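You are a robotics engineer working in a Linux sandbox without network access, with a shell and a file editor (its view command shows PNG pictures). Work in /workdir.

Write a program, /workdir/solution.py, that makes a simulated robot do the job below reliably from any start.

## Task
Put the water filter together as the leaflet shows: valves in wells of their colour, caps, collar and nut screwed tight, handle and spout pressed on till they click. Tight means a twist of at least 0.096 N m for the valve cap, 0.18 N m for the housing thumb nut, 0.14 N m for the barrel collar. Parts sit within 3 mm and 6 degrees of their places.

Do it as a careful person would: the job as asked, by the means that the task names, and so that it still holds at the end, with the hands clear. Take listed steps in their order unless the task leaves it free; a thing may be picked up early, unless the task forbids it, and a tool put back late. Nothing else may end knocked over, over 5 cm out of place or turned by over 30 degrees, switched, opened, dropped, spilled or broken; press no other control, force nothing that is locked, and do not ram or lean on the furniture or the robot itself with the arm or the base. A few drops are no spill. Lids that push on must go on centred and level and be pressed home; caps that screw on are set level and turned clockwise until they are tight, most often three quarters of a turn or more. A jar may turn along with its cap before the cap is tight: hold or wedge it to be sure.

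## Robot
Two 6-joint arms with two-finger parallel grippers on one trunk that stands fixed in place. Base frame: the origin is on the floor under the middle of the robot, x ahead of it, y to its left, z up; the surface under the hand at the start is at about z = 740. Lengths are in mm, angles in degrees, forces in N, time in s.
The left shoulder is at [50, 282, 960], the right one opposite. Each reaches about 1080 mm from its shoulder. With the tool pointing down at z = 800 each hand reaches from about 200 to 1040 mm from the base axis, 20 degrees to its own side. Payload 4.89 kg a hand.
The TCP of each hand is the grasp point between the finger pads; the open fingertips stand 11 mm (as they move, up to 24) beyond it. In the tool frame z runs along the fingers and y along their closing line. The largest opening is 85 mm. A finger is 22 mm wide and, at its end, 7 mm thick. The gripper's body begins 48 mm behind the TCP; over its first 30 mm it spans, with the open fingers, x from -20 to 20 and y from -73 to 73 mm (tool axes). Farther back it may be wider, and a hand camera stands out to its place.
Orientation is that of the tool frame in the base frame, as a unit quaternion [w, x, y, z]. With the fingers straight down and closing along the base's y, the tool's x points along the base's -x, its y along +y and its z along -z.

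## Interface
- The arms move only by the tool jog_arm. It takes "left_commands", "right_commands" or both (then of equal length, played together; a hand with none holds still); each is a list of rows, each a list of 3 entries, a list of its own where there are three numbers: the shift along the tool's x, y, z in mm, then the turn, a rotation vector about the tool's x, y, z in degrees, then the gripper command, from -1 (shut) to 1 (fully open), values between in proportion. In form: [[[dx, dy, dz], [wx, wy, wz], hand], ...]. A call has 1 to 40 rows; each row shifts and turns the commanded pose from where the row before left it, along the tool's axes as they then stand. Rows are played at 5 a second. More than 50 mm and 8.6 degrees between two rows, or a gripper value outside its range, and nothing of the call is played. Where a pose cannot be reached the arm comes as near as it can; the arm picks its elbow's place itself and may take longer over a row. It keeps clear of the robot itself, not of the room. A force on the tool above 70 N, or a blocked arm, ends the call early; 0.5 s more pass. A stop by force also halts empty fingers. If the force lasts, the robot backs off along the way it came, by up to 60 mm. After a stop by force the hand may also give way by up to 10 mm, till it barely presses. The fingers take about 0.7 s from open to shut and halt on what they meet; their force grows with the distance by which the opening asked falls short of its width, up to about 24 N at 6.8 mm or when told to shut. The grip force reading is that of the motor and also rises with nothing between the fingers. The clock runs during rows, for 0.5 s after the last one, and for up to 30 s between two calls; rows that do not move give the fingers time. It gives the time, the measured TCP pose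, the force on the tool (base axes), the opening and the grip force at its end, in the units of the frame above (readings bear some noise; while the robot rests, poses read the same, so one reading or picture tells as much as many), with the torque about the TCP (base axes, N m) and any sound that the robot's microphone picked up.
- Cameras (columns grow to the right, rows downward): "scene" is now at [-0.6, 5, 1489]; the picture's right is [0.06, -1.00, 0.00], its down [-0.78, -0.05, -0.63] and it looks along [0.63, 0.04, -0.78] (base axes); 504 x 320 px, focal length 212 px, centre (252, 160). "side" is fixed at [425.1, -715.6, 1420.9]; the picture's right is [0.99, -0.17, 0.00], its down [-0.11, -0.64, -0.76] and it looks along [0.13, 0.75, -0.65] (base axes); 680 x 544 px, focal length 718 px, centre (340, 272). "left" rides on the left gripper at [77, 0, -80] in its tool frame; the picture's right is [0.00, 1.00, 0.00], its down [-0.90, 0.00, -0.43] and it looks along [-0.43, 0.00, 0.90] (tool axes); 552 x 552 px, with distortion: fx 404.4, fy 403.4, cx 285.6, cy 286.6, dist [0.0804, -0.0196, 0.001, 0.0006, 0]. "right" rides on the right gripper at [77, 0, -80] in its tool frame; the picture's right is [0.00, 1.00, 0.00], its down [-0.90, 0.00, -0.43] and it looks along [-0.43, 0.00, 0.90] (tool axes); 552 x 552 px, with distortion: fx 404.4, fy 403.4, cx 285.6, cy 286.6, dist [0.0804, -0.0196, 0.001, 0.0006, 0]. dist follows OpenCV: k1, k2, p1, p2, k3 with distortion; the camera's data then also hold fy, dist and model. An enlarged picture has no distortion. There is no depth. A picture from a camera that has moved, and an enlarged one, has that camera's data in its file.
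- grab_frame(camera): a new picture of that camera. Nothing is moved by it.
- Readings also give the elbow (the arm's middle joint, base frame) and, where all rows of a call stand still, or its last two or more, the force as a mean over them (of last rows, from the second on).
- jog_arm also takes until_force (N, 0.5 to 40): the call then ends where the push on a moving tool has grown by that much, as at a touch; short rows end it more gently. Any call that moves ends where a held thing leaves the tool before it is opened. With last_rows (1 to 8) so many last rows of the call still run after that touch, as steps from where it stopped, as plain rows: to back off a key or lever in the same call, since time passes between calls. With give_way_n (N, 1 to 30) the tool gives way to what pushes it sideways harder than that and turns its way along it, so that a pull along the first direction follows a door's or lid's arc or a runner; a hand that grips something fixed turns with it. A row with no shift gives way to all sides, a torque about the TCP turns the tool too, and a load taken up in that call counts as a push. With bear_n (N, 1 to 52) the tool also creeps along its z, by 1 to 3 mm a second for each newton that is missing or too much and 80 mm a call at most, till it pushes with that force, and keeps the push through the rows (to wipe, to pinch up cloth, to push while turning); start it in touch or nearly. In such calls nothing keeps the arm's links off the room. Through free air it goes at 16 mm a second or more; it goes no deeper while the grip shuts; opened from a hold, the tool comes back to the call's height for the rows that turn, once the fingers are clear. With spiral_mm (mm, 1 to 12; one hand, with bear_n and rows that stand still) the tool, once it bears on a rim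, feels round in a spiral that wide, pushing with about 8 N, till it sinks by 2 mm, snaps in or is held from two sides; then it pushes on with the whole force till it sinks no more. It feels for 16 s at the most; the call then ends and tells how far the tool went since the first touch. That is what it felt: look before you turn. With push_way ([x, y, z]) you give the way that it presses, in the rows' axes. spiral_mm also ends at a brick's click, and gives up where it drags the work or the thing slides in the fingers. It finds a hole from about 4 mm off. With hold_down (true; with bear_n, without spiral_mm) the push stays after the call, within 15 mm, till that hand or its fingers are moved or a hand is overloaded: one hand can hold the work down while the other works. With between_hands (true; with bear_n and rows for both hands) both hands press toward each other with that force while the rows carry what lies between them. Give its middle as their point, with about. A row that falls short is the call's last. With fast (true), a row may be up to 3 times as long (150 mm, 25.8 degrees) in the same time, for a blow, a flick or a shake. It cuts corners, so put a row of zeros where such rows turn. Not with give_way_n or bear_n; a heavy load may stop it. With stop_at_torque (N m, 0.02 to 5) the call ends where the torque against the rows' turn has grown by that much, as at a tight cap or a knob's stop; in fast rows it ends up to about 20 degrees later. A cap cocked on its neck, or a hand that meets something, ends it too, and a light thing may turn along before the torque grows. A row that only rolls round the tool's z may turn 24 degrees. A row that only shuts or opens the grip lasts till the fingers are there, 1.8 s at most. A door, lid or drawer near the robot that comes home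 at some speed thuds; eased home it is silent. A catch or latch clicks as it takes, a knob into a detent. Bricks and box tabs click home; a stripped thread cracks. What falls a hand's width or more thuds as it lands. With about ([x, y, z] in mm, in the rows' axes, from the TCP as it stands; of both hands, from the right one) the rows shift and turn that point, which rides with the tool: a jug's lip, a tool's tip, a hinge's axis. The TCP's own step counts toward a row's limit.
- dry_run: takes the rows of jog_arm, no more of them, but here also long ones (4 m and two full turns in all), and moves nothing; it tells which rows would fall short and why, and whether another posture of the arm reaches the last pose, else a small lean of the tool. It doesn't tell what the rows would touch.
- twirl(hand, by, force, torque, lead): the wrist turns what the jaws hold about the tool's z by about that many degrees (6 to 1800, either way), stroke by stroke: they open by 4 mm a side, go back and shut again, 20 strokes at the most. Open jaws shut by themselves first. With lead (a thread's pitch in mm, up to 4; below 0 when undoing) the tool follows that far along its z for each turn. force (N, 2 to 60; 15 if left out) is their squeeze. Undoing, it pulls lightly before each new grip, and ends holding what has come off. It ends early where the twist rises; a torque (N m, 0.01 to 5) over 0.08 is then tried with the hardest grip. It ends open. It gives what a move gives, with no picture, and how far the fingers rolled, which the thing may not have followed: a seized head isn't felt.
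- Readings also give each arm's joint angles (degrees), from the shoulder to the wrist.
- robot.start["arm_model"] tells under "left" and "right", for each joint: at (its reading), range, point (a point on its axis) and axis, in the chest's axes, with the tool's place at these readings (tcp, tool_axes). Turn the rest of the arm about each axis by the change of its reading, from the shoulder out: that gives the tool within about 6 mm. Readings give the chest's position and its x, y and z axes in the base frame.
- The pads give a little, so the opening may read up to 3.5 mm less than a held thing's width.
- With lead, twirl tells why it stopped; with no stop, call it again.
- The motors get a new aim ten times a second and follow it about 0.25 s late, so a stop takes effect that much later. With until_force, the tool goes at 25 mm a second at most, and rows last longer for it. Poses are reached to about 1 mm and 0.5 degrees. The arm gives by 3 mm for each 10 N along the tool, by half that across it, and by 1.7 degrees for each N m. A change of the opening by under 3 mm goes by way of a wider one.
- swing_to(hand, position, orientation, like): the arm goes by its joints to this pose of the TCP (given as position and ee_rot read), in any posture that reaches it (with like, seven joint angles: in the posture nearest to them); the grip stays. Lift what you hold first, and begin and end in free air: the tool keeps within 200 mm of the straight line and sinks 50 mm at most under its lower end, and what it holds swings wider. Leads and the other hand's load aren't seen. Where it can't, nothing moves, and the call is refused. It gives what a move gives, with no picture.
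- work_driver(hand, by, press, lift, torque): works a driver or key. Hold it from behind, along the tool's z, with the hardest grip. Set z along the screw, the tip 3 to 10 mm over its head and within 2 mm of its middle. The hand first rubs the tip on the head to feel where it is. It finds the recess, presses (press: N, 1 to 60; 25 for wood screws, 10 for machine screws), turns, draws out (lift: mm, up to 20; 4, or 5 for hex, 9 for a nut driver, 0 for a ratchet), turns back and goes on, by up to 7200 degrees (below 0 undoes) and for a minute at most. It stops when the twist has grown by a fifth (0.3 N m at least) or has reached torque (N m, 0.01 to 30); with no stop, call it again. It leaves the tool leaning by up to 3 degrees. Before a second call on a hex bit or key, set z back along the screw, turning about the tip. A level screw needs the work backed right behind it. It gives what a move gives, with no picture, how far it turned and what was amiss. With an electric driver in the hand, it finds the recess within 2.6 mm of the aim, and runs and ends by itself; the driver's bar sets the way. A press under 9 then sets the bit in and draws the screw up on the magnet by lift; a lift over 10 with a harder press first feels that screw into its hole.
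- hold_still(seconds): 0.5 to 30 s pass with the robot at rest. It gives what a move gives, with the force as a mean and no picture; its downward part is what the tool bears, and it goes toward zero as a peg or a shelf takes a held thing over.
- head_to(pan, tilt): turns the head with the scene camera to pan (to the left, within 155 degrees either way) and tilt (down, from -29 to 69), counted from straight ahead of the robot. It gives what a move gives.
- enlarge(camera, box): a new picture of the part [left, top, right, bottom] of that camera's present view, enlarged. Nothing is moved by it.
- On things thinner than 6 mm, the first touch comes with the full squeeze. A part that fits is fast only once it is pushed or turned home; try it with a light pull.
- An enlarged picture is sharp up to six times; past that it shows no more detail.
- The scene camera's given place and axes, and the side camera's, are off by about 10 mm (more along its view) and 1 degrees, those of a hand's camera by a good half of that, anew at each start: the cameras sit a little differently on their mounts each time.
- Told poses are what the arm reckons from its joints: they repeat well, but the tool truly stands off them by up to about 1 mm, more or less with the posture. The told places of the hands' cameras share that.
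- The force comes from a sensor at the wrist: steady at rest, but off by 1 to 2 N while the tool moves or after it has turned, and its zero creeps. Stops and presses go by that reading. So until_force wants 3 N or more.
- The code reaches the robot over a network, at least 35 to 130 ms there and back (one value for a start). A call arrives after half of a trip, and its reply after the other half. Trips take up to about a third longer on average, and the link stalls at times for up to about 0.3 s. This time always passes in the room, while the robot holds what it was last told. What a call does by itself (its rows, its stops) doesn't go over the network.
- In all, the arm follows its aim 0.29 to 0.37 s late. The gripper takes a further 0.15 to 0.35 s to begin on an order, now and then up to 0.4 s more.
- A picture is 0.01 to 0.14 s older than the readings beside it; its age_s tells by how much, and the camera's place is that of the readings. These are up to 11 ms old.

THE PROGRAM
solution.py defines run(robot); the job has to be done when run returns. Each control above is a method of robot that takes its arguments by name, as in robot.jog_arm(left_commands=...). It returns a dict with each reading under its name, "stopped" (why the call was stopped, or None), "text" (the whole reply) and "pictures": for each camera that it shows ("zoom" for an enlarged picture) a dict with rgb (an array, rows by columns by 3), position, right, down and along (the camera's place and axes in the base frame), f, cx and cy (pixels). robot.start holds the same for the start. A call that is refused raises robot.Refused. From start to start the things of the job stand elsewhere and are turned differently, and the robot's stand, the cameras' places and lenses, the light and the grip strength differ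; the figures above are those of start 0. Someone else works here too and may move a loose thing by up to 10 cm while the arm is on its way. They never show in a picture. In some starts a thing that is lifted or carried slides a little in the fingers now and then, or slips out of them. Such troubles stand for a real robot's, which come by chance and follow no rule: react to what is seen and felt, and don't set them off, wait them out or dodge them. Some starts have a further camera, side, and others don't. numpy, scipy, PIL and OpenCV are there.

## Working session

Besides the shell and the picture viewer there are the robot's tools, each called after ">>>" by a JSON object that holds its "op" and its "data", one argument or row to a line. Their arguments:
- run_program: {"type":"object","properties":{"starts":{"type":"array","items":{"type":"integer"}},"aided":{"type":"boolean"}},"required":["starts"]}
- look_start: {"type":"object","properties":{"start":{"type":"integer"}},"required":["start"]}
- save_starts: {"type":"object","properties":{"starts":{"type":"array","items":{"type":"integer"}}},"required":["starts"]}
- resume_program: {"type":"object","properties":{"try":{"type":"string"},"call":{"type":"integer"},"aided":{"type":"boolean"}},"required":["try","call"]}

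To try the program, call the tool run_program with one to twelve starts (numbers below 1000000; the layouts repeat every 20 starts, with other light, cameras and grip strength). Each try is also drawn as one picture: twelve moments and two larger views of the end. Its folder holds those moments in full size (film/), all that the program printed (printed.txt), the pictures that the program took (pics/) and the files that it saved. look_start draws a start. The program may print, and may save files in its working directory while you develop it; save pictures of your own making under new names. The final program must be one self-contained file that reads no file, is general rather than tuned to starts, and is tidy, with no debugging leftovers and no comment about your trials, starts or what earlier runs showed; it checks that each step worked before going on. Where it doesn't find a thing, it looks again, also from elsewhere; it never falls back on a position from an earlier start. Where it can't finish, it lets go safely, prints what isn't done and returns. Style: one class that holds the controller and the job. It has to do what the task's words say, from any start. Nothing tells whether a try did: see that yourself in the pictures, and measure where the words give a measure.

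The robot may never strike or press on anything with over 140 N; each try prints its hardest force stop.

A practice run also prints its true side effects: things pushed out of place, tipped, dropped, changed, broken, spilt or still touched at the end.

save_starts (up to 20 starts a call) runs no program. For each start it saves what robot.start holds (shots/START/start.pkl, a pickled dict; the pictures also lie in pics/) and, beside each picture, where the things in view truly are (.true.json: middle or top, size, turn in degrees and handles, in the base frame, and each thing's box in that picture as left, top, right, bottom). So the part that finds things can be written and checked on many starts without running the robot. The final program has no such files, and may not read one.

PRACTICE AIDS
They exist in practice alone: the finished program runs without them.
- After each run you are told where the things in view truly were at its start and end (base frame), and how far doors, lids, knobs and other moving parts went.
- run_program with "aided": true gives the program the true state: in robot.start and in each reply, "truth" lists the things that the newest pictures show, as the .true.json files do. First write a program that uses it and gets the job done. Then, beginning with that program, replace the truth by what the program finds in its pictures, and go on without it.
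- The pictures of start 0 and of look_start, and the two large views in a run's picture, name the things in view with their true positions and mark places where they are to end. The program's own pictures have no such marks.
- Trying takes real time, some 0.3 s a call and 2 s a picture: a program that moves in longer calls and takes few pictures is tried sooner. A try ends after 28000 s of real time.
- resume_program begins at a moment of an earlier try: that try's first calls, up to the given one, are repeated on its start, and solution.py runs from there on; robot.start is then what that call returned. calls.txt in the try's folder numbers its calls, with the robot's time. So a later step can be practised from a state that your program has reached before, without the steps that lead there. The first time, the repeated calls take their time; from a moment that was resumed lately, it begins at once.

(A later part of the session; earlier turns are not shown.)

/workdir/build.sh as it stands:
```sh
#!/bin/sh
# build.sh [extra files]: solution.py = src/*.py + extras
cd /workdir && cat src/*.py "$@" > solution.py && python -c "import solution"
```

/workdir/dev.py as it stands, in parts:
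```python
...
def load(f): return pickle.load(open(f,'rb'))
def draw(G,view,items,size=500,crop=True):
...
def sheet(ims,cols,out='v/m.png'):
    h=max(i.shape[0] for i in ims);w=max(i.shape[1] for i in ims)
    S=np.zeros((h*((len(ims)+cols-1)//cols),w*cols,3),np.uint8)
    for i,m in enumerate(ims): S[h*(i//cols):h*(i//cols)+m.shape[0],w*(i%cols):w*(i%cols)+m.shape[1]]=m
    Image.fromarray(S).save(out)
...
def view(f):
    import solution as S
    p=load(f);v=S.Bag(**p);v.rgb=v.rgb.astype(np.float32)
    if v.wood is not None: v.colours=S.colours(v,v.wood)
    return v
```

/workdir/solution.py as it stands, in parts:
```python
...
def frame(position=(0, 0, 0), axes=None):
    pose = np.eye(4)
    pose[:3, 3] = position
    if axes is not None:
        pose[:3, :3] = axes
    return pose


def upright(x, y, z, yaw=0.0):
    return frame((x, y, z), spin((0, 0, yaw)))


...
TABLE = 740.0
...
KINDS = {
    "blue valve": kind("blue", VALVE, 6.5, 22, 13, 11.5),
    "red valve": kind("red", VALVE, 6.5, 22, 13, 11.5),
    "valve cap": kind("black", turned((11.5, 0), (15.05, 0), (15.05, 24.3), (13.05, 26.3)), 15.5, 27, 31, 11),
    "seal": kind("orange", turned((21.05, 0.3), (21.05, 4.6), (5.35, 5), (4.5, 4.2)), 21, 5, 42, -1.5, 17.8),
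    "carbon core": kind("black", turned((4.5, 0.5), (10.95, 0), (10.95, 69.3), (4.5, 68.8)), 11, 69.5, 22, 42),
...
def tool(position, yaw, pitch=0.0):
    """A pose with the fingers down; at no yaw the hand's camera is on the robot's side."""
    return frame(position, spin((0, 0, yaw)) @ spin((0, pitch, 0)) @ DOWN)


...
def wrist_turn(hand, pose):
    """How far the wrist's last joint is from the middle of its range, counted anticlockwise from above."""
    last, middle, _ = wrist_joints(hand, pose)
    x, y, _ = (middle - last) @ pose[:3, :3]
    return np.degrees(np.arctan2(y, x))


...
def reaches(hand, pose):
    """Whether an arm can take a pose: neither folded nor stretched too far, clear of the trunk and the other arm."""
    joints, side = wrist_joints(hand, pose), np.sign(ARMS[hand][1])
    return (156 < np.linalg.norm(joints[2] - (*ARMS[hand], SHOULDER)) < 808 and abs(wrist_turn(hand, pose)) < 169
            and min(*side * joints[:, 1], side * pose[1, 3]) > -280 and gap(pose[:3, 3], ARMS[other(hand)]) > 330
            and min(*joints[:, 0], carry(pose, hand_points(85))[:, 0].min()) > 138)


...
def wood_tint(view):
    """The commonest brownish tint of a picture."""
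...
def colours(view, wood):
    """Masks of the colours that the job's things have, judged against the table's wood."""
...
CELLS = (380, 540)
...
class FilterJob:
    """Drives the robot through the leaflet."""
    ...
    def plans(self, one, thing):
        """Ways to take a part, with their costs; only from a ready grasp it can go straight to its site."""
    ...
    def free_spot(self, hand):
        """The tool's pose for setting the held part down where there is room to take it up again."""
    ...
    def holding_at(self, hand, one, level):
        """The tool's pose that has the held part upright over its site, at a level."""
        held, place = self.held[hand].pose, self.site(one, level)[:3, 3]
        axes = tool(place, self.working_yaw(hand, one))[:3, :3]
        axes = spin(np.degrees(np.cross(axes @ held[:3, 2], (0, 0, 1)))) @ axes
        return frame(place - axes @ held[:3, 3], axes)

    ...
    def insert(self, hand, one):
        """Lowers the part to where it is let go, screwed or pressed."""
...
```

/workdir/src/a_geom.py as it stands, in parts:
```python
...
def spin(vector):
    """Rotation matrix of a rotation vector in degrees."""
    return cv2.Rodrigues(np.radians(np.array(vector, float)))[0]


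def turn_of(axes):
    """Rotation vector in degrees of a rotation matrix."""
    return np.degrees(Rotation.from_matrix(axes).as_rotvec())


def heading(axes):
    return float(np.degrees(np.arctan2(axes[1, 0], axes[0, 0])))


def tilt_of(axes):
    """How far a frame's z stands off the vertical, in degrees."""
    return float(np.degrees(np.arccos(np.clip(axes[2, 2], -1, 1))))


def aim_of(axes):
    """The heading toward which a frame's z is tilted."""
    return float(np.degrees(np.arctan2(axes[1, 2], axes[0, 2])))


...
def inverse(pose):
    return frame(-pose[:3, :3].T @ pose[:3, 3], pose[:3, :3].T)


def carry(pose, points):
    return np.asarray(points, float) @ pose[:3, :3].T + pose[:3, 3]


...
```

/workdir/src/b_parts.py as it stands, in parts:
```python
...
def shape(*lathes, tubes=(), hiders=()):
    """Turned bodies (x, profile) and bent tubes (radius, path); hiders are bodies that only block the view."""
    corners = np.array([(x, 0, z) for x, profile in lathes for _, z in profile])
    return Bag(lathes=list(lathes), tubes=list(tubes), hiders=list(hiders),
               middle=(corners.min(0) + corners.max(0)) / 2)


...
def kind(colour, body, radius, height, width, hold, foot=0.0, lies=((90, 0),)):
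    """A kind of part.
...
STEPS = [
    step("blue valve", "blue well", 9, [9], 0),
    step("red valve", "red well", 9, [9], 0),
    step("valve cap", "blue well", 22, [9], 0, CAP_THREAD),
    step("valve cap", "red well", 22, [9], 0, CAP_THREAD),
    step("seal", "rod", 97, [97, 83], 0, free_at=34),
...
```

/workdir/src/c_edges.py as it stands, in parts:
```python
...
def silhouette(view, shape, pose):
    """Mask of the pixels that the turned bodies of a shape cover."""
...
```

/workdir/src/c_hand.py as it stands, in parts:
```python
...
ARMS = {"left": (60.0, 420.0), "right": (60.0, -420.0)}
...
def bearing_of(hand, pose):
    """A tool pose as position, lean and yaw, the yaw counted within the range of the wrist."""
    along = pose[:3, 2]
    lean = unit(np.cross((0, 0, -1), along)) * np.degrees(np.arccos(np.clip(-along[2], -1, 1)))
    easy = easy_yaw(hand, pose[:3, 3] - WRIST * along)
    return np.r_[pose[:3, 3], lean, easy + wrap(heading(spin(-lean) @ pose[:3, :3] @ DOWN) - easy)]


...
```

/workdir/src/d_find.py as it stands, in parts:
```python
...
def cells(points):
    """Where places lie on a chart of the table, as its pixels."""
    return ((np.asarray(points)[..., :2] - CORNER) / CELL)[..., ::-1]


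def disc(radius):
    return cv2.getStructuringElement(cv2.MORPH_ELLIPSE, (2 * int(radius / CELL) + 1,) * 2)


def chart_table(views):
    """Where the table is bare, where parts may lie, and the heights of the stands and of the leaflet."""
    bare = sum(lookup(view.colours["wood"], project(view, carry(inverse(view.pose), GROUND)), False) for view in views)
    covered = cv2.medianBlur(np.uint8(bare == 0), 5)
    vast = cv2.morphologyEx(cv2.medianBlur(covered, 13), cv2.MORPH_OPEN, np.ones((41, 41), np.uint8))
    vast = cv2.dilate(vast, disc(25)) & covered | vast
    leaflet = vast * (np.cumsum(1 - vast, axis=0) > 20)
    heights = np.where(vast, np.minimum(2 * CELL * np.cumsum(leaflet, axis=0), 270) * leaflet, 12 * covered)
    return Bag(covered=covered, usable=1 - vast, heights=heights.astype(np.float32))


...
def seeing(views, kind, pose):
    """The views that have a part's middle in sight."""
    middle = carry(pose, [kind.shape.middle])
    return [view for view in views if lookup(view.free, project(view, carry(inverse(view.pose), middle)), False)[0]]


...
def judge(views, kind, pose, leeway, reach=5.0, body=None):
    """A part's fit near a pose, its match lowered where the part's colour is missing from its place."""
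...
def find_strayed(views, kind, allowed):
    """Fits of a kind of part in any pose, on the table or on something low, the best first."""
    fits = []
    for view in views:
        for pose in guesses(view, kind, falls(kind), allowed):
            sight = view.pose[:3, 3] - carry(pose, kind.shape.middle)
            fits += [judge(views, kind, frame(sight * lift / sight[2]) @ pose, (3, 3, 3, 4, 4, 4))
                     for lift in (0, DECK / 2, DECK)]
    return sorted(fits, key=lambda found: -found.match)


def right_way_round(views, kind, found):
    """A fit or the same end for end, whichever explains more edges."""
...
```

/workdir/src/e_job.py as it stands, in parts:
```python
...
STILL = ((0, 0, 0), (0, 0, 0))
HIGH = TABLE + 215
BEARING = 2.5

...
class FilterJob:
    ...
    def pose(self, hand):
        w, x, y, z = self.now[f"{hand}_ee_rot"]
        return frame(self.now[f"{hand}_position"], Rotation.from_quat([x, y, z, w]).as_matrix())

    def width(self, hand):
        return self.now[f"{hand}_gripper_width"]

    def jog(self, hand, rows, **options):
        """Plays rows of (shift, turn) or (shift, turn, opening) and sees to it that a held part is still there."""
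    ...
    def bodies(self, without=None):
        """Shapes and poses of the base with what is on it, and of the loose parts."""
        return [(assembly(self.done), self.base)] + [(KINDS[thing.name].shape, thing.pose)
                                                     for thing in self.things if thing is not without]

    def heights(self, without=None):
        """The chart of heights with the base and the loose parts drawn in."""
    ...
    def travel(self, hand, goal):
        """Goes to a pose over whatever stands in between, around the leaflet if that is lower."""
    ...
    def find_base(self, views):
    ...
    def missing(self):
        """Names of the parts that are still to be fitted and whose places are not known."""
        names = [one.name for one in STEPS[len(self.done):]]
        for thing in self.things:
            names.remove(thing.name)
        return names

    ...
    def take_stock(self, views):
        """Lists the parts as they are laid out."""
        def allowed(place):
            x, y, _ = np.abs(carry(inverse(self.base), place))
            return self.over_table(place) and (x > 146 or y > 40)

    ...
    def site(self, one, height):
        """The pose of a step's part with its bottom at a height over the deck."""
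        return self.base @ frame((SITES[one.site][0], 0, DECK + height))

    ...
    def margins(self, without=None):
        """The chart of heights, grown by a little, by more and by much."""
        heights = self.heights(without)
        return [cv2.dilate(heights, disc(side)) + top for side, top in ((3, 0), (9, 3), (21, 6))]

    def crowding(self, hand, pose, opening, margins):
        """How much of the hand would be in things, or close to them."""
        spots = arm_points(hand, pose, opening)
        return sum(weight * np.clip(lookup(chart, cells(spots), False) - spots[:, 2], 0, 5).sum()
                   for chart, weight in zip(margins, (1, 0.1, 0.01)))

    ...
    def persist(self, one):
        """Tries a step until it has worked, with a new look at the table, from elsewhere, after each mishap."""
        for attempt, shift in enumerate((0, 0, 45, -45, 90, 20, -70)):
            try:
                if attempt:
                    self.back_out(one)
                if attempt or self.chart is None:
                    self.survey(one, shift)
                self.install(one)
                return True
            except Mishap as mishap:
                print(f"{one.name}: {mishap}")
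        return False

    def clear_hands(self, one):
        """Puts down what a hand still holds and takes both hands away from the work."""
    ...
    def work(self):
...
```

```bash
cd /workdir && cat > z_dev.py <<'EOF'


# ================= dev only
import pickle, traceback, time as _t, inspect as _ins, sys as _sys
np.set_printoptions(precision=2,suppress=True,linewidth=200)
LOG=_sys.stdout
def log(*a): print(*a,file=LOG,flush=True)
def _who(n=2): return _sys._getframe(n).f_code.co_name
def ptxt(p): return f"{p[:3,3].round(1)} tilt {tilt_of(p):.0f} aim {aim_of(p):.0f} head {heading(p):.0f}"
def _wrapfit(fn):
    def f(*a,**k):
        r=fn(*a,**k);who=_who()
        if who in('pick','offer','inspect','check_scene','examine'): log('  fit',who,r.x,'m %.2f sh %.2f'%(r.match,r.share))
        return r
    return f
refine=_wrapfit(refine);refine_part=_wrapfit(refine_part);right_way_round=_wrapfit(right_way_round)
class Dev(FilterJob):
    n=0;c=0;one=STEPS[0]
    def call(s,name,**k):
        r=super().call(name,**k);s.c+=1
        if name in('jog_arm','twirl','swing_to'):
            h=k.get('hand') or [x for x in ARMS if x+'_commands' in k][0]
            st=[f.function for f in _ins.stack(0)[1:6] if f.function not in('jog','install','work','run','call')][:3]
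            extra=[l for l in r['text'].split('\n') if not l.startswith(('left','right','chest','head','time','truth'))]
            p=np.array(r[h+'_position']);p=p if s.base is None or not any(x in st for x in('insert','screw','press','offer','stroke','lower','settle')) else carry(inverse(s.base),p)
            log(f"#{s.c} {r['time_s']}",h[0],'<'.join(st),len(k.get(h+'_commands',[])),p,('L'+str(carry(inverse(s.site(s.one,0)),(s.pose(h)@s.held[h].pose)[:3,3]).round(1)) if s.held[h] else ''),'F',r[h+'_force'],'T',r[h+'_ft_torque'],'w',r[h+'_gripper_width'],r[h+'_grip_force'],'j6',r[h+'_joint angles'][-1],' | '.join(extra)[:200])
        return r
    def see(s,h,points=None):
        v=super().see(h,points);who=_who()
        pickle.dump(dict(rgb=v.rgb.round().astype(np.uint8),f=v.f,centre=v.centre,free=v.free.copy(),tool=v.tool,pose=v.pose,hand=h,wood=s.wood.get(h),width=s.width(h),base=s.base,done=len(s.done),
            held=s.held[h] and vars(s.held[h]).copy(),things=[vars(t).copy() for t in s.things],truth=s.now.get('truth')),open(f'{s.n:03}_{who}.pkl','wb'));log('  pic',s.n,who);s.n+=1
        return v
    def calibrate(s,h):
        m=s.mount[h];super().calibrate(h);d=inverse(m)@s.mount[h];log('mount',h,d[:3,3],turn_of(d[:3,:3]),'base',s.base[:3,3],heading(s.base))
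    def save(s,name):
        pickle.dump(dict(mount=s.mount,wood=s.wood,base=s.base,chart=s.chart,things=s.things,done=len(s.done),held=s.held,opening=s.opening,lens=s.lens,c=s.c),open(name,'wb'))
    def survey(s,*a,**k):
        log('--- survey');t=_t.process_time()
        try: super().survey(*a,**k)
        except Mishap as e: log('MISHAP',e);raise
        log('stock',[(t.name,t.pose[:3,3].round(),round(tilt_of(t.pose))) for t in s.things],'missing',s.missing(),'cpu %.0f'%(_t.process_time()-t));s.save(f'state{s.c}.pkl')
    def examine(s,name,pose):
        log('examine',name,ptxt(pose));r=super().examine(name,pose);log('examined',r,ptxt(s.things[-1].pose) if r else '');return r
    def look_on_site(s,one):
        n=len(s.things);super().look_on_site(one);log('on site?',ptxt(s.things[-1].pose) if len(s.things)>n else 'no')
    def pick(s,plan):
        log('plan',plan.hand,plan.thing.name,ptxt(plan.thing.pose),'cost %.1f'%plan.cost,'ready',plan.ready,'lean %.0f'%(180-tilt_of(plan.grasp)),'w',plan.width);return super().pick(plan)
    def measure_hold(s,h,view):
        a=s.held[h].pose;super().measure_hold(h,view);b=s.held[h].pose;log('  hold',b[:3,3]-a[:3,3],turn_of(b[:3,:3]@a[:3,:3].T))
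    def persist(s,one):
        s.one=one;log('=====',one.name,one.site);r=super().persist(one);s.save(f'state{s.c}.pkl');return r
    def install(s,one,*a,**k):
        try: return super().install(one,*a,**k)
        except Mishap as e: log('MISHAP',e);raise
def run(robot):
    global LOG
    LOG=open('log.txt','w')
    job=JOB(robot)
    try: job.work()
    except Exception: print(traceback.format_exc()[-450:]);log(traceback.format_exc())
    print('done',len(job.done),job.now['time_s'])
JOB=Dev
EOF
./build.sh; ls; ls shots | head -30; ls shots/0 shots/0/pics; ls runs/011_start110 | head -50
```

```text
ba.py
build.sh
col.py
det.py
dev.py
gm.py
lib0.py
main.py
mech.py
mechlib.py
mont.py
pics
q.py
runs
sec.sh
shapefit.py
shots
solution.py
src
start0
stats.py
v
x5.npy
x5b.npy
z_dev.py
z_exp.py
0
1
10
11
12
13
14
15
16
17
18
19
2
3
4
5
6
7
8
9
shots/0:
pics
start.pkl

shots/0/pics:
000_left.json
000_left.png
000_left.true.json
000_right.json
000_right.png
000_right.true.json
000_scene.json
000_scene.png
000_scene.true.json
000_side.json
000_side.png
000_side.true.json
000_sweep.pkl
001_sweep.pkl
002_sweep.pkl
003_sweep.pkl
004_sweep.pkl
005_sweep.pkl
006_sweep.pkl
007_sweep.pkl
008_calibrate.pkl
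009_calibrate.pkl
010_calibrate.pkl
011_calibrate.pkl
012_calibrate.pkl
013_calibrate.pkl
014_calibrate.pkl
015_calibrate.pkl
016_calibrate.pkl
017_calibrate.pkl
018_pick.pkl
019_pick.pkl
020_offer.pkl
021_inspect.pkl
022_pick.pkl
023_pick.pkl
024_offer.pkl
025_inspect.pkl
026_pick.pkl
027_pick.pkl
028_offer.pkl
029_inspect.pkl
030_pick.pkl
031_sweep.pkl
032_sweep.pkl
033_sweep.pkl
034_sweep.pkl
035_sweep.pkl
036_sweep.pkl
037_sweep.pkl
038_sweep.pkl
039_pick.pkl
040_sweep.pkl
041_sweep.pkl
042_sweep.pkl
043_sweep.pkl
044_sweep.pkl
045_sweep.pkl
046_sweep.pkl
047_sweep.pkl
048_pick.pkl
049_sweep.pkl
```

```bash
cd /workdir && python - <<'EOF'
import json
print(open('shots/10/pics/000_scene.true.json').read()[:2500])
EOF
```

```text
{"time_s": 0.0, "things": [{"name": "filter base", "centre": [530.0, 95.0, 801.0], "size": [308.0, 75.0, 123.0], "yaw": -75.0, "tilt": 0, "foot_top_z": [740.0, 863.0], "box": [234, 123, 318, 152]}, {"name": "red valve", "centre": [393.0, 74.0, 751.0], "size": [13.0, 13.0, 22.0], "yaw": 22.0, "tilt": 0, "foot_top_z": [740.0, 762.0]}, {"name": "blue valve", "centre": [246.0, -28.0, 751.0], "size": [13.0, 13.0, 22.0], "yaw": 147.0, "tilt": 0, "foot_top_z": [740.0, 762.0]}, {"name": "seal", "centre": [308.0, 21.0, 760.0], "size": [42.0, 42.0, 5.0], "yaw": -79.0, "tilt": 0, "foot_top_z": [758.0, 763.0], "box": [275, 193, 288, 205]}, {"name": "seal", "centre": [321.0, -48.0, 760.0], "size": [42.0, 42.0, 5.0], "yaw": -79.0, "tilt": 0, "foot_top_z": [758.0, 763.0], "box": [296, 195, 310, 207]}, {"name": "carbon core", "centre": [322.0, -145.0, 775.0], "size": [22.0, 22.0, 70.0], "yaw": 165.0, "tilt": 0, "foot_top_z": [740.0, 809.0], "box": [329, 200, 342, 214]}, {"name": "ceramic element", "centre": [393.0, -246.0, 775.0], "size": [42.0, 42.0, 70.0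], "yaw": 169.0, "tilt": 0, "foot_top_z": [740.0, 810.0], "box": [359, 185, 381, 206]}, {"name": "filter housing", "centre": [621.0, -146.0, 782.0], "size": [53.0, 53.0, 84.0], "yaw": -90.0, "tilt": 0, "foot_top_z": [740.0, 823.0], "box": [334, 121, 355, 146]}, {"name": "piston", "centre": [390.0, 289.0, 806.0], "size": [26.0, 26.0, 112.0], "yaw": -92.0, "tilt": 0, "foot_top_z": [750.0, 862.0], "box": [207, 141, 217, 162]}, {"name": "valve cap", "centre": [321.0, 506.0, 753.0], "size": [31.0, 31.0, 27.0], "yaw": 50.0, "tilt": 0, "foot_top_z": [740.0, 767.0], "box": [146, 156, 157, 167]}, {"name": "valve cap", "centre": [264.0, 323.0, 753.0], "size": [31.0, 31.0, 27.0], "yaw": 16.0, "tilt": 0, "foot_top_z": [740.0, 767.0], "box": [186, 182, 196, 194]}, {"name": "housing thumb nut", "centre": [529.0, -249.0, 747.0], "size": [30.0, 30.0, 15.0], "yaw": 69.0, "tilt": 0, "foot_top_z": [740.0, 755.0], "box": [364, 160, 374, 169]}, {"name": "barrel collar", "centre": [537.0, 428.0, 748.0], "size": [49.0, 49.0, 17.0], "yaw": 52.0, "tilt": 0, "foot_top_z": [740.0, 757.0], "box": [189, 118, 202, 129]}, {"name": "pump handle", "centre": [554.0, 302.0, 756.0], "size": [42.0, 42.0, 33.0], "yaw": -110.0, "tilt": 0, "foot_top_z": [740.0, 773.0], "box": [220, 120, 231, 130]}, {"name": "spout", "centre": [402.0, -124.0, 771.0], "size": [50.0, 23.0, 62.0], "yaw": 135.0, "tilt": 0, "foot_top_z": [740.0, 802.0], "box": [326, 178, 337, 189]},
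```

```bash
cd /workdir && cat > off.py <<'EOF'
from dev import *
import solution as S, json, time
from solution import *
def job0(start=0):
    class R: pass
    r=R();r.start=load(f'shots/{start}/start.pkl');return FilterJob(r)
def truth(n):
    T={}
    for f in glob.glob(f'shots/{n}/pics/*.true.json'):
        for t in json.load(open(f))['things']: T[(t['name'],*t.get('centre',t.get('top',[0,0]))[:2])]=t
    return list(T.values())
def sweeps(run,k=0):
    fs=sorted(glob.glob(f'runs/{run}/*_sweep.pkl'));fs=fs[8*k:8*k+8] if k>=0 else fs[-8:]
    vs=[view(f) for f in fs];m={}
    for f in sorted(glob.glob(f'runs/{run}/[0-9]*.pkl'))[::-1]:
        p=load(f)
        if p['hand'] not in m: m[p['hand']]=inverse(p['tool'])@p['pose']
        if len(m)==2: break
    for h in ARMS:
        w=np.median([wood_tint(v) for v in vs if v.hand==h],axis=0)
        for v in vs:
            if v.hand==h: v.colours=colours(v,w);v.pose=v.tool@m[h]
    return vs,m
def ptxt(p): return f"{p[:3,3].round(1)} tilt {tilt_of(p):.0f} aim {aim_of(p):.0f} head {heading(p):.0f}"
EOF
cat > /tmp/t1.py <<'EOF'
import sys;sys.path.insert(0,'/workdir')
from off import *
for n in range(20):
    j=job0(n);T=truth(n)
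    b=[t for t in T if t['name']=='filter base'][0]
    j.base=upright(*b['centre'][:2],TABLE,b['yaw'])@frame((6.5,0,0))
    j.chart=Bag(covered=np.zeros(CELLS,np.uint8),usable=np.ones(CELLS,np.uint8),heights=np.zeros(CELLS,np.float32))
    for t in T:
        if t['name'] in KINDS:
            k=KINDS[t['name']];p=upright(*t['centre'][:2],TABLE+k.foot,t['yaw'])
            if t['name']=='spout': p=p@frame((-13,0,0))
            j.things.append(Bag(name=t['name'],pose=p))
    out=[];t0=time.process_time()
    for one in STEPS:
        ps=[p for th in j.things if th.name==one.name for p in j.plans(one,th)]
        if not ps: out.append(one.name+' NONE '+str([th.pose[:2,3] for th in j.things if th.name==one.name]));j.done.append(one);continue
        p=min(ps,key=lambda p:p.cost)
        j.things=[t for t in j.things if t is not p.thing]
        if p.cost>9: 
            out.append(f"{one.name} {p.thing.pose[:2,3]} {p.hand} cost {p.cost:.1f} ready {p.ready} lean {180-tilt_of(p.grasp):.0f}")
        j.held[p.hand]=Bag(name=one.name,width=p.width,pose=inverse(p.grasp)@p.thing.pose)
        if p.ready:
            for lev in (one.top+22,one.seat):
                if not reaches(p.hand,j.holding_at(p.hand,one,lev)): out.append(f'{one.name} site unreachable {p.hand} {lev} wt {wrist_turn(p.hand,j.holding_at(p.hand,one,lev)):.0f}')
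        else:
            t1=time.process_time();g=j.free_spot(p.hand);out.append(f'-> {g[:3,3]} {time.process_time()-t1:.1f}s')
        j.held[p.hand]=None
        j.done.append(one)
    print(n,j.base[:2,3].round(),b['yaw'],'%.1fs'%(time.process_time()-t0),out)
EOF
python /tmp/t1.py
```

```text
0 [616. -56.] -89.0 5.3s []
1 [515. -70.] 81.0 5.8s []
2 [604. -11.] -92.0 5.6s []
3 [648.   0.] 76.0 3.6s []
4 [591.  88.] -83.0 5.2s []
5 [444.  40.] -87.0 4.7s []
6 [594.  75.] -65.0 5.2s []
7 [431.  64.] -91.0 4.9s []
8 [657.  58.] -97.0 5.4s []
9 [514. -50.] -92.0 6.6s []
10 [532.  89.] -75.0 5.4s ['valve cap [321. 506.] left cost 10.8 ready True lean 5', 'valve cap [264. 323.] left cost 45.3 ready False lean 20', '-> [650.   200.   776.33] 1.7s']
11 [699.  68.] 120.0 4.0s []
12 [530.  31.] -92.0 4.2s []
13 [ 486. -114.] -99.0 4.6s []
14 [518. -82.] 115.0 5.8s []
15 [607. -32.] -90.0 6.4s []
16 [509.  83.] -91.0 5.1s []
17 [585. -14.] -92.0 6.2s []
18 [572.   4.] -88.0 6.2s []
19 [561. -31.] 79.0 7.8s ['red valve [261. 308.] left cost 47.8 ready False lean 20', '-> [730.   120.   777.65] 2.1s', 'housing thumb nut [ 257. -239.] right cost 11.8 ready True lean 5']
```

```bash
cd /workdir && cat > /tmp/t2.py <<'EOF'
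import sys;sys.path.insert(0,'/workdir')
from off import *
for run in ['011_start106','011_start109','011_start110','011_start112']:
    j=job0();vs,j.mount=sweeps(run,0);j.calibrated=set(ARMS)
    t0=time.process_time();j.find_base(vs);t1=time.process_time();j.chart=chart_table(vs);j.take_stock(vs);t2=time.process_time()
    print(run,'base',j.base[:3,3],'missing',j.missing(),'%.1f %.1f'%(t1-t0,t2-t1))
    print('  ',[(t.name[:6],round(judge(vs,KINDS[t.name],t.pose,(1,1,0,0,0,1),2).match,2)) for t in j.things])
    if run[-3:] in('106','110'):
        vs,_=sweeps(run,1)
        print('  2nd',[(t.name[:6],round(judge(vs,KINDS[t.name],t.pose,(1,1,0,0,0,1),2).match,2)) for t in j.things], vs[0].done)
EOF
python /tmp/t2.py; ls runs/008_start2 | tail -30; ls runs/006_start5 | tail
```

```text
011_start106 base [593.14  75.49 740.  ] missing [] 6.3 9.1
   [('seal', 0.92), ('housin', 0.89), ('spout', 0.86), ('seal', 0.86), ('filter', 0.82), ('red va', 0.75), ('piston', 0.73), ('valve ', 0.73), ('blue v', 0.74), ('carbon', 0.73), ('valve ', 0.67), ('cerami', 0.59), ('barrel', 0.58), ('pump h', 0.5)]
  2nd [('seal', np.float64(0.0)), ('housin', 0.92), ('spout', 0.86), ('seal', np.float64(0.0)), ('filter', np.float64(0.0)), ('red va', np.float64(0.0)), ('piston', 0.59), ('valve ', np.float64(0.0)), ('blue v', np.float64(0.0)), ('carbon', np.float64(0.0)), ('valve ', np.float64(0.0)), ('cerami', np.float64(0.0)), ('barrel', 0.51), ('pump h', 0.69)] 8
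011_start109 base [513.68 -50.72 740.  ] missing [] 6.4 8.5
   [('seal', 0.95), ('carbon', 0.8), ('seal', 0.79), ('blue v', 0.77), ('barrel', 0.75), ('piston', 0.76), ('spout', 0.71), ('housin', 0.69), ('cerami', 0.68), ('red va', 0.67), ('valve ', 0.67), ('pump h', 0.64), ('valve ', 0.65), ('filter', 0.62)]
011_start110 base [530.99  87.75 740.  ] missing [] 5.0 8.2
   [('seal', 0.95), ('seal', 0.93), ('blue v', 0.91), ('carbon', 0.85), ('pump h', 0.77), ('spout', 0.75), ('valve ', 0.77), ('red va', 0.76), ('valve ', 0.74), ('cerami', 0.74), ('piston', 0.71), ('barrel', 0.62), ('filter', 0.6), ('housin', 0.56)]
  2nd [('seal', 0.85), ('seal', 0.85), ('blue v', np.float64(0.0)), ('carbon', 0.78), ('pump h', 0.59), ('spout', 0.78), ('valve ', np.float64(0.0)), ('red va', np.float64(0.0)), ('valve ', 0.7), ('cerami', 0.72), ('piston', 0.69), ('barrel', 0.61), ('filter', 0.63), ('housin', 0.54)] 3
011_start112 base [530.67  30.24 740.  ] missing [] 7.2 8.5
   [('housin', 0.84), ('pump h', 0.81), ('seal', 0.76), ('spout', 0.72), ('carbon', 0.71), ('blue v', 0.72), ('piston', 0.69), ('seal', 0.68), ('cerami', 0.67), ('valve ', 0.65), ('red va', 0.64), ('barrel', 0.62), ('valve ', 0.61), ('filter', 0.52)]
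073_sweep.pkl
074_sweep.pkl
075_sweep.pkl
076_sweep.pkl
077_sweep.pkl
078_sweep.pkl
079_sweep.pkl
080_sweep.pkl
081_sweep.pkl
082_sweep.pkl
083_sweep.pkl
084_sweep.pkl
085_sweep.pkl
086_sweep.pkl
087_sweep.pkl
088_sweep.pkl
089_sweep.pkl
090_sweep.pkl
091_sweep.pkl
092_sweep.pkl
093_sweep.pkl
094_sweep.pkl
095_sweep.pkl
calls.txt
film
film.png
log.txt
pics
printed.txt
solution.py
048_pump handle_done.pkl
049_spout_pick.pkl
050_spout_held.pkl
051_spout_done.pkl
calls.txt
film
film.png
pics
printed.txt
solution.py
```

```bash
cd /workdir && cat > /tmp/t3.py <<'EOF'
import sys;sys.path.insert(0,'/workdir')
from off import *
run='008_start2'
j=job0();vs,j.mount=sweeps(run,-1);j.calibrated=set(ARMS);j.done=STEPS[:vs[0].done];print(len(j.done))
j.find_base(vs);j.chart=chart_table(vs)
for name in ['spout','piston','ceramic element','valve cap','barrel collar','filter housing','pump handle']:
    views=[Bag(**vars(v)) for v in vs]
    for v in views: v.free=v.free&np.uint8(sum(silhouette(v,*b) for b in j.bodies())==0)
    t=time.process_time();F=find_strayed(views,KINDS[name],j.over_table);print(name,len(F),'%.1fs'%(time.process_time()-t))
    for f in F[:5]: print('   %.2f'%f.match,ptxt(f.pose))
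    if name=='spout':
        best=F[0];sv=seeing(views,KINDS[name],best.pose)
        sheet([draw(vars(S),v,[(KINDS[name].shape,inverse(v.pose)@best.pose)],300) for v in sv]+[draw(vars(S),v,[(KINDS[name].shape,inverse(v.pose)@best.pose)],300,False) for v in sv],len(sv))
EOF
python /tmp/t3.py
```

```text
13
spout 300 21.2s
   0.57 [ 463.1 -233.6  748.8] tilt 88 aim 50 head 139
   0.55 [ 462.2 -231.3  752.2] tilt 90 aim 45 head 135
   0.55 [ 462.8 -233.5  749. ] tilt 89 aim 49 head 139
   0.53 [ 464.  -234.6  752.9] tilt 93 aim 51 head 142
   0.52 [ 464.6 -233.8  751.3] tilt 90 aim 51 head 141
piston 93 19.0s
   0.34 [ 472.2 -222.7  737.2] tilt 2 aim 74 head -0
   0.33 [ 473.2 -225.5  739.9] tilt 1 aim 81 head -0
   0.33 [ 471.5 -174.8  745.5] tilt 3 aim 122 head 0
   0.32 [ 838.7 -635.6  879. ] tilt 178 aim -57 head -180
   0.32 [ 852.8 -654.9  852.2] tilt 180 aim -32 head -180
ceramic element 57 12.6s
   0.35 [808.1 -82.5 738.6] tilt 2 aim 126 head 0
   0.29 [ 444.9 -235.9  763.5] tilt 94 aim 55 head -124
   0.28 [851.7 -82.9 740.9] tilt 4 aim -86 head 0
   0.27 [ 443.7 -232.9  773.6] tilt 89 aim 56 head 56
   0.25 [ 500.5 -176.4  775.2] tilt 89 aim -119 head -120
valve cap 132 12.7s
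   0.80 [ 484.4 -649.7  770. ] tilt 96 aim 179 head -2
   0.80 [ 483.  -641.8  783.1] tilt 96 aim 179 head -2
   0.77 [ 486.  -657.8  756.6] tilt 95 aim 179 head -2
   0.58 [ 458.3 -642.8  781.3] tilt 88 aim 7 head 7
   0.56 [ 459.8 -651.   767.9] tilt 88 aim 7 head 7
barrel collar 105 14.1s
   0.68 [ 476.8 -653.5  778.1] tilt 92 aim -174 head 5
   0.66 [ 475.4 -645.5  791.4] tilt 92 aim -174 head 5
   0.64 [ 478.3 -661.6  764.6] tilt 92 aim -174 head 5
   0.47 [ 478.7 -660.8  764.3] tilt 91 aim -168 head 12
   0.45 [ 321.8 -150.1  792.2] tilt 78 aim 180 head 178
filter housing 0 0.1s
pump handle 0 0.1s
```

View /workdir/v/m.png

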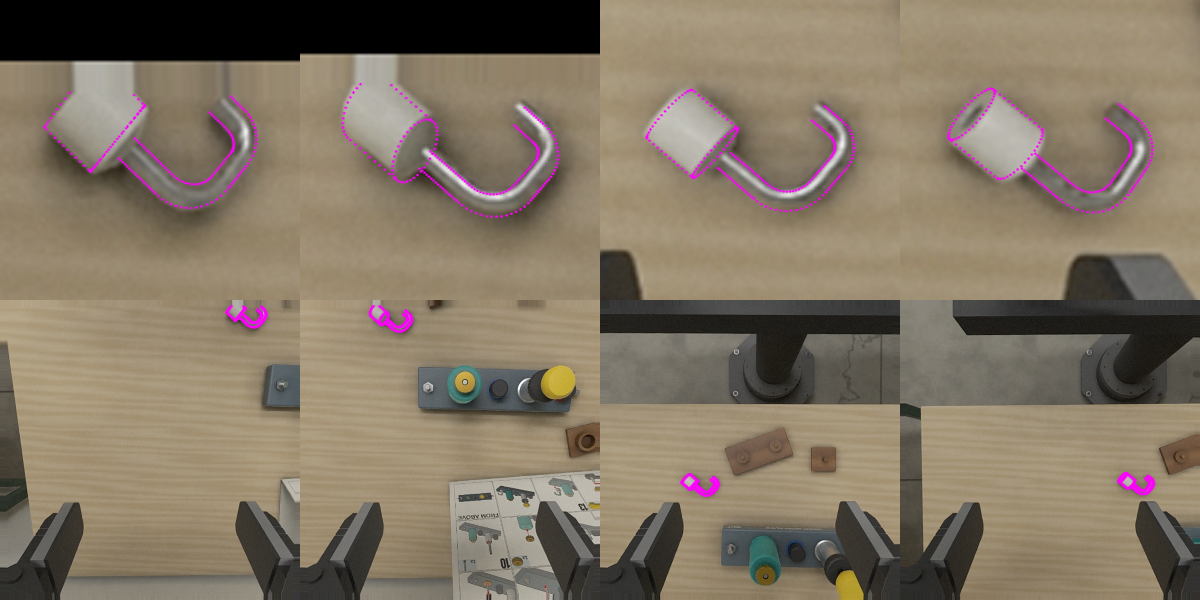

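```bash
cd /workdir && cat > /tmp/t4.py <<'EOF'
import sys;sys.path.insert(0,'/workdir')
from off import *
run='008_start2'
j=job0();vs,j.mount=sweeps(run,-1);j.calibrated=set(ARMS);j.done=STEPS[:vs[0].done]
j.chart=chart_table(vs)
c=j.chart
im=np.dstack([c.covered*200,c.usable*100,c.heights.clip(0,255)]).astype(np.uint8)
p=frame((484.4,-649.7,770),spin((0,0,179))@spin((0,96,0)))
k=KINDS['valve cap'];sv=seeing(vs,k,p)
cv2.circle(im,tuple(int(x) for x in cells(p[:3,3])),5,(255,255,255))
sheet([im]+[draw(vars(S),v,[(k.shape,inverse(v.pose)@p)],380,False) for v in sv],3)
EOF
python /tmp/t4.py
```

```text
(no output)
```

View /workdir/v/m.png

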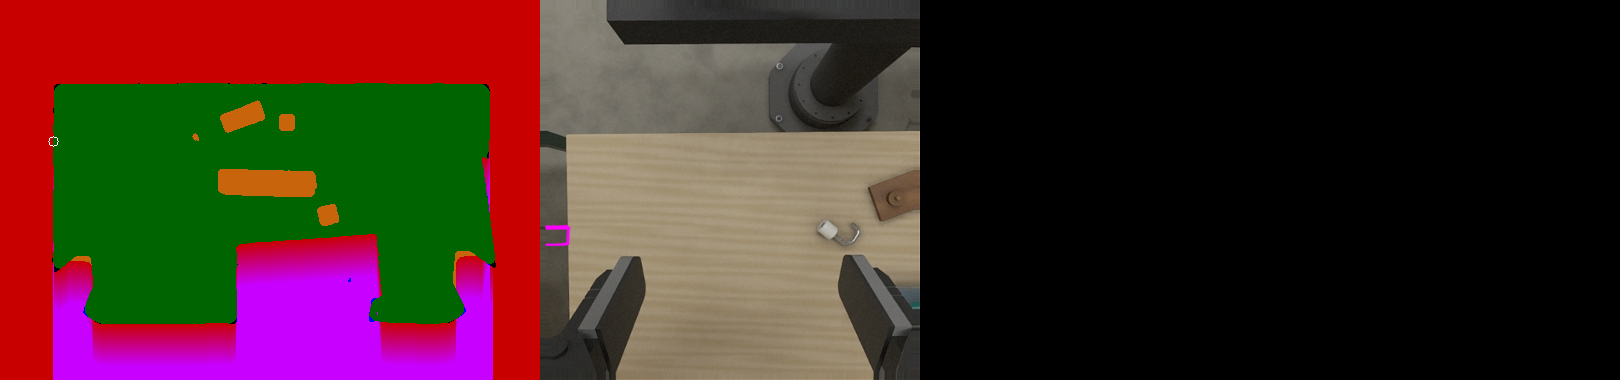

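```bash
cd /workdir && python - <<'EOF'
import re
p='src/d_find.py';s=open(p).read()
s=s.replace("""    return sorted(fits, key=lambda found: -found.match)


def right""","""    fits = [found for found in fits if allowed(carry(found.pose, kind.shape.middle))]
    return sorted(fits, key=lambda found: -found.match)


def right""")
s=s.replace("usable=1 - vast,","usable=1 - cv2.dilate(vast, disc(6)),")
open(p,'w').write(s)
import pickle
d={n:pickle.load(open(f'shots/{n}/start.pkl','rb'))['left_position'] for n in range(20)}
open('z_ids.py','w').write('IDS='+repr(d)+'\ndef start_id(r): return min(IDS,key=lambda n:np.linalg.norm(np.array(IDS[n])-r.start["left_position"]))\n')
EOF
cat > z_exp.py <<'EOF'
ORDER={1:[0,1,2,3],3:[4,5,6,7],5:[8,9,13],7:[10,11,12]}
class Exp(Dev):
    def tr(s,name):
        log('TRUTH',[(t['centre'],t['yaw'],t['tilt']) for t in s.now.get('truth',[]) if t['name']==name])
    def examine(s,name,pose):
        r=super().examine(name,pose);s.tr(name)
        if r: log('  middle',carry(s.things[-1].pose,KINDS[name].shape.middle))
        return r
    def offer(s,hand,one):
        if one not in s.dropped or not any(o is one for o in s.dropped):
            s.dropped.append(one)
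            g=s.free_spot(hand);y=bearing_of(hand,g)[6]
            y=min((-90,90,0,180),key=lambda y:(not reaches(hand,tool(g[:3,3]+(0,0,30),y,62)),s.crowding(hand,tool(g[:3,3]+(0,0,30),y,62),60,s.margins())))
            s.travel(hand,tool(g[:3,3]+(0,0,30),y,62));log('DROP at',g[:3,3],y)
            s.jog(hand,[(*STILL,s.width(hand)+12),STILL,STILL,(*STILL,0)])
        return super().offer(hand,one)
    def work(s):
        s.dropped=[];o=ORDER[start_id(s.robot)]
        STEPS[:]=[STEPS[i] for i in o]+[x for i,x in enumerate(STEPS) if i not in o]
        for one in STEPS[:len(o)]:
            s.sounds.clear()
            if not s.persist(one): print('FAILED',one.name);break
            s.done.append(one)
        s.clear_hands(one)
JOB=Exp
EOF
sed -i 's/if one not in s.dropped or not any/if not any/' z_exp.py
sed -i 's/for attempt, shift in enumerate((0, 0, 45, -45, 90, 20, -70)):/for attempt, shift in enumerate(SHIFTS):/; s/^BEARING = 2.5/BEARING = 2.5\nSHIFTS = (0, 0, 45, -45, 90, 20, -70)/' src/e_job.py
echo 'SHIFTS=SHIFTS[:3]' >> z_exp.py
./build.sh z_dev.py z_ids.py z_exp.py
```

```text
(no output)
```

>>> {"op": "run_program", "data": {
  "starts": [1,3,5,7],
  "aided": true
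}}

```text
start 1: the program ran to its end; ended at 930 s after 450 calls; force stops 0; side effects: none; picture: runs/013_start1/film.png
truly, at the start (base frame, mm): filter base middle [514.0, -76.0, 801.0], turned 81.0 degrees; red valve middle [646.0, 231.0, 751.0], turned 40.0 degrees; blue valve middle [424.0, -47.0, 751.0], turned -117.0 degrees; seal middle [368.0, -149.0, 760.0], turned -74.0 degrees; seal middle [388.0, -217.0, 760.0], turned -74.0 degrees; carbon core middle [322.0, -295.0, 775.0], turned 98.0 degrees; ceramic element middle [433.0, -298.0, 775.0], turned -92.0 degrees; filter housing middle [611.0, -312.0, 782.0], turned 149.0 degrees; piston middle [577.0, 242.0, 806.0], turned -107.0 degrees; valve cap middle [390.0, 233.0, 753.0], turned 167.0 degrees; valve cap middle [383.0, 299.0, 753.0], turned 67.0 degrees; housing thumb nut middle [376.0, -318.0, 747.0], turned 4.0 degrees; barrel collar middle [536.0, 379.0, 748.0], turned 119.0 degrees; pump handle middle [377.0, 108.0, 756.0], turned 38.0 degrees; spout middle [523.0, 160.0, 771.0], turned 31.0 degrees; piston stand middle [577.0, 242.0, 752.0], turned -107.0 degrees
truly, at the end (base frame, mm): filter base middle [513.0, -77.0, 801.0], turned 81.0 degrees; red valve middle [495.0, -189.0, 777.0], turned -68.0 degrees; blue valve middle [514.0, -69.0, 777.0], turned -18.0 degrees; seal middle [368.0, -149.0, 760.0], turned -74.0 degrees; seal middle [388.0, -217.0, 760.0], turned -74.0 degrees; carbon core middle [322.0, -295.0, 775.0], turned 98.0 degrees; ceramic element middle [433.0, -298.0, 775.0], turned -92.0 degrees; filter housing middle [611.0, -312.0, 782.0], turned 149.0 degrees; piston middle [577.0, 242.0, 806.0], turned -107.0 degrees; valve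 cap middle [496.0, -188.0, 780.0], turned -1.0 degrees; valve cap middle [515.0, -70.0, 780.0], turned -66.0 degrees; housing thumb nut middle [376.0, -318.0, 747.0], turned 4.0 degrees; barrel collar middle [536.0, 379.0, 748.0], turned 119.0 degrees; pump handle middle [377.0, 108.0, 756.0], turned 38.0 degrees; spout middle [523.0, 160.0, 771.0], turned 31.0 degrees
blue valve: the blue valve slipped out of the fingers
red valve: the red valve slipped out of the fingers
red valve: the red valve is no longer where it was
valve cap: the left hand did not get to its place (stopped in row 28 (left hand): the arm was blocked (forearm on something outside); the commanded pose is now the measured one)
valve cap: the valve cap slipped out of the fingers
done 4 930.2

start 3: the program ran to its end; ended at 709 s after 346 calls; force stops 0; side effects: none; picture: runs/013_start3/film.png
truly, at the start (base frame, mm): filter base middle [646.0, -6.0, 801.0], turned 76.0 degrees; red valve middle [825.0, -47.0, 751.0], turned 91.0 degrees; blue valve middle [650.0, 179.0, 751.0], turned 78.0 degrees; seal middle [522.0, -89.0, 760.0], turned -90.0 degrees; seal middle [522.0, -159.0, 760.0], turned -90.0 degrees; carbon core middle [476.0, -234.0, 775.0], turned 107.0 degrees; ceramic element middle [615.0, -347.0, 775.0], turned -77.0 degrees; filter housing middle [797.0, -291.0, 782.0], turned 26.0 degrees; piston middle [783.0, 205.0, 806.0], turned -78.0 degrees; valve cap middle [680.0, 327.0, 753.0], turned 75.0 degrees; valve cap middle [875.0, 338.0, 753.0], turned 156.0 degrees; housing thumb nut middle [764.0, -125.0, 747.0], turned 26.0 degrees; barrel collar middle [503.0, 80.0, 748.0], turned 78.0 degrees; pump handle middle [499.0, 316.0,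 756.0], turned -34.0 degrees; spout middle [512.0, 201.0, 771.0], turned 170.0 degrees; seal rest middle [522.0, -124.0, 753.0], turned -90.0 degrees
truly, at the end (base frame, mm): filter base middle [646.0, -6.0, 801.0], turned 76.0 degrees; red valve middle [825.0, -47.0, 751.0], turned 91.0 degrees; blue valve middle [650.0, 179.0, 751.0], turned 78.0 degrees; seal middle [663.0, 63.0, 843.0], turned 51.0 degrees; seal middle [663.0, 63.0, 768.0], turned -11.0 degrees; carbon core middle [663.0, 63.0, 806.0], turned -68.0 degrees; ceramic element middle [663.0, 63.0, 806.0], turned 4.0 degrees; filter housing middle [797.0, -291.0, 782.0], turned 26.0 degrees; piston middle [783.0, 205.0, 806.0], turned -78.0 degrees; valve cap middle [680.0, 327.0, 753.0], turned 75.0 degrees; valve cap middle [875.0, 338.0, 753.0], turned 156.0 degrees; housing thumb nut middle [764.0, -125.0, 747.0], turned 26.0 degrees; barrel collar middle [503.0, 80.0, 748.0], turned 78.0 degrees; pump handle middle [499.0, 316.0, 756.0], turned -34.0 degrees; spout middle [512.0, 201.0, 771.0], turned 170.0 degrees
seal: the seal slipped out of the fingers
carbon core: the carbon core slipped out of the fingers
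ceramic element: the ceramic element slipped out of the fingers
seal: the seal slipped out of the fingers
done 4 709.3

start 5: the program ran to its end; ended at 502 s after 228 calls; force stops 0; side effects: none; picture: runs/013_start5/film.png
truly, at the start (base frame, mm): filter base middle [444.0, 46.0, 801.0], turned -87.0 degrees; red valve middle [357.0, -200.0, 751.0], turned 3.0 degrees; blue valve middle [244.0, -2.0, 751.0], turned 39.0 degrees; seal middle [319.0, -28.0, 760.0], turned -90.0 degrees; seal middle [319.0, -98.0, 760.0], turned -90.0 degrees; carbon core middle [597.0, 66.0, 775.0], turned -124.0 degrees; ceramic element middle [568.0, -265.0, 775.0], turned -2.0 degrees; filter housing middle [543.0, 149.0, 782.0], turned 145.0 degrees; piston middle [524.0, 323.0, 806.0], turned -60.0 degrees; valve cap middle [606.0, 249.0, 753.0], turned -124.0 degrees; valve cap middle [272.0, 164.0, 753.0], turned 107.0 degrees; housing thumb nut middle [348.0, 189.0, 747.0], turned -72.0 degrees; barrel collar middle [423.0, 489.0, 748.0], turned -106.0 degrees; pump handle middle [313.0, 266.0, 756.0], turned 156.0 degrees; spout middle [413.0, 272.0, 771.0], turned 151.0 degrees; leaflet middle [769.0, -1.0, 873.0], turned -90.0 degrees
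truly, at the end (base frame, mm): filter base middle [444.0, 46.0, 801.0], turned -87.0 degrees; red valve middle [357.0, -200.0, 751.0], turned 3.0 degrees; blue valve middle [244.0, -2.0, 751.0], turned 39.0 degrees; seal middle [319.0, -28.0, 760.0], turned -90.0 degrees; seal middle [319.0, -98.0, 760.0], turned -90.0 degrees; carbon core middle [597.0, 66.0, 775.0], turned -124.0 degrees; ceramic element middle [568.0, -265.0, 775.0], turned -2.0 degrees; filter housing middle [448.0, -24.0, 808.0], turned 131.0 degrees; piston middle [524.0, 323.0, 806.0], turned -60.0 degrees; valve cap middle [606.0, 249.0, 753.0], turned -124.0 degrees; valve cap middle [272.0, 164.0, 753.0], turned 107.0 degrees; housing thumb nut middle [448.0, -25.0, 857.0], turned -72.0 degrees; barrel collar middle [423.0, 489.0, 748.0], turned -106.0 degrees; pump handle middle [313.0, 266.0, 756.0], turned 156.0 degrees; spout middle [452.0, -101.0, 801.0], turned -87.0 degrees; piston stand middle [524.0, 324.0, 752.0], turned -60.0 degrees
filter housing: the left hand did not get to its place (out of reach)
housing thumb nut: the housing thumb nut slipped out of the fingers
spout: the left hand did not get to its place (out of reach)
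done 3 502.4

start 7: the program ran to its end; ended at 528 s after 241 calls; force stops 0; side effects: none; picture: runs/013_start7/film.png
truly, at the start (base frame, mm): filter base middle [431.0, 70.0, 801.0], turned -91.0 degrees; red valve middle [257.0, 105.0, 751.0], turned 161.0 degrees; blue valve middle [467.0, 352.0, 751.0], turned -151.0 degrees; seal middle [329.0, -46.0, 760.0], turned -85.0 degrees; seal middle [336.0, -115.0, 760.0], turned -85.0 degrees; carbon core middle [503.0, 195.0, 775.0], turned -23.0 degrees; ceramic element middle [498.0, -166.0, 775.0], turned 161.0 degrees; filter housing middle [578.0, -2.0, 782.0], turned 13.0 degrees; piston middle [505.0, 275.0, 806.0], turned -96.0 degrees; valve cap middle [364.0, 382.0, 753.0], turned -10.0 degrees; valve cap middle [408.0, 269.0, 753.0], turned -110.0 degrees; housing thumb nut middle [250.0, -182.0, 747.0], turned -68.0 degrees; barrel collar middle [315.0, 296.0, 748.0], turned -81.0 degrees; pump handle middle [605.0, 310.0, 756.0], turned 98.0 degrees; spout middle [328.0, 139.0, 771.0], turned 110.0 degrees; leaflet middle [728.0, 2.0, 873.0], turned -89.0 degrees
truly, at the end (base frame, mm): filter base middle [431.0, 70.0, 801.0], turned -91.0 degrees; red valve middle [257.0, 105.0, 751.0], turned 161.0 degrees; blue valve middle [467.0, 352.0, 751.0], turned -151.0 degrees; seal middle [329.0, -46.0, 760.0], turned -85.0 degrees; seal middle [336.0, -115.0, 760.0], turned -85.0 degrees; carbon core middle [503.0, 195.0, 775.0], turned -23.0 degrees; ceramic element middle [498.0, -166.0, 775.0], turned 161.0 degrees; filter housing middle [578.0, -2.0, 782.0], turned 13.0 degrees; piston middle [432.0, 123.0, 822.0], turned -58.0 degrees; valve cap middle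 [364.0, 382.0, 753.0], turned -10.0 degrees; valve cap middle [408.0, 269.0, 753.0], turned -110.0 degrees; housing thumb nut middle [250.0, -182.0, 747.0], turned -68.0 degrees; barrel collar middle [432.0, 123.0, 840.0], turned 157.0 degrees; pump handle middle [691.0, 399.0, 756.0], turned 58.0 degrees; spout middle [328.0, 139.0, 771.0], turned 110.0 degrees; piston stand middle [505.0, 275.0, 752.0], turned -96.0 degrees
piston: the left hand did not get to its place (out of reach)
barrel collar: the barrel collar is no longer where it was
barrel collar: the barrel collar slipped out of the fingers
pump handle: the left hand did not get to its place (stopped in row 9 (left hand): the arm was blocked; the commanded pose is now the measured one)
pump handle: the left hand did not get to its place (out of reach)
pump handle: the left hand did not get to its place (out of reach)
FAILED pump handle
done 2 527.7
```

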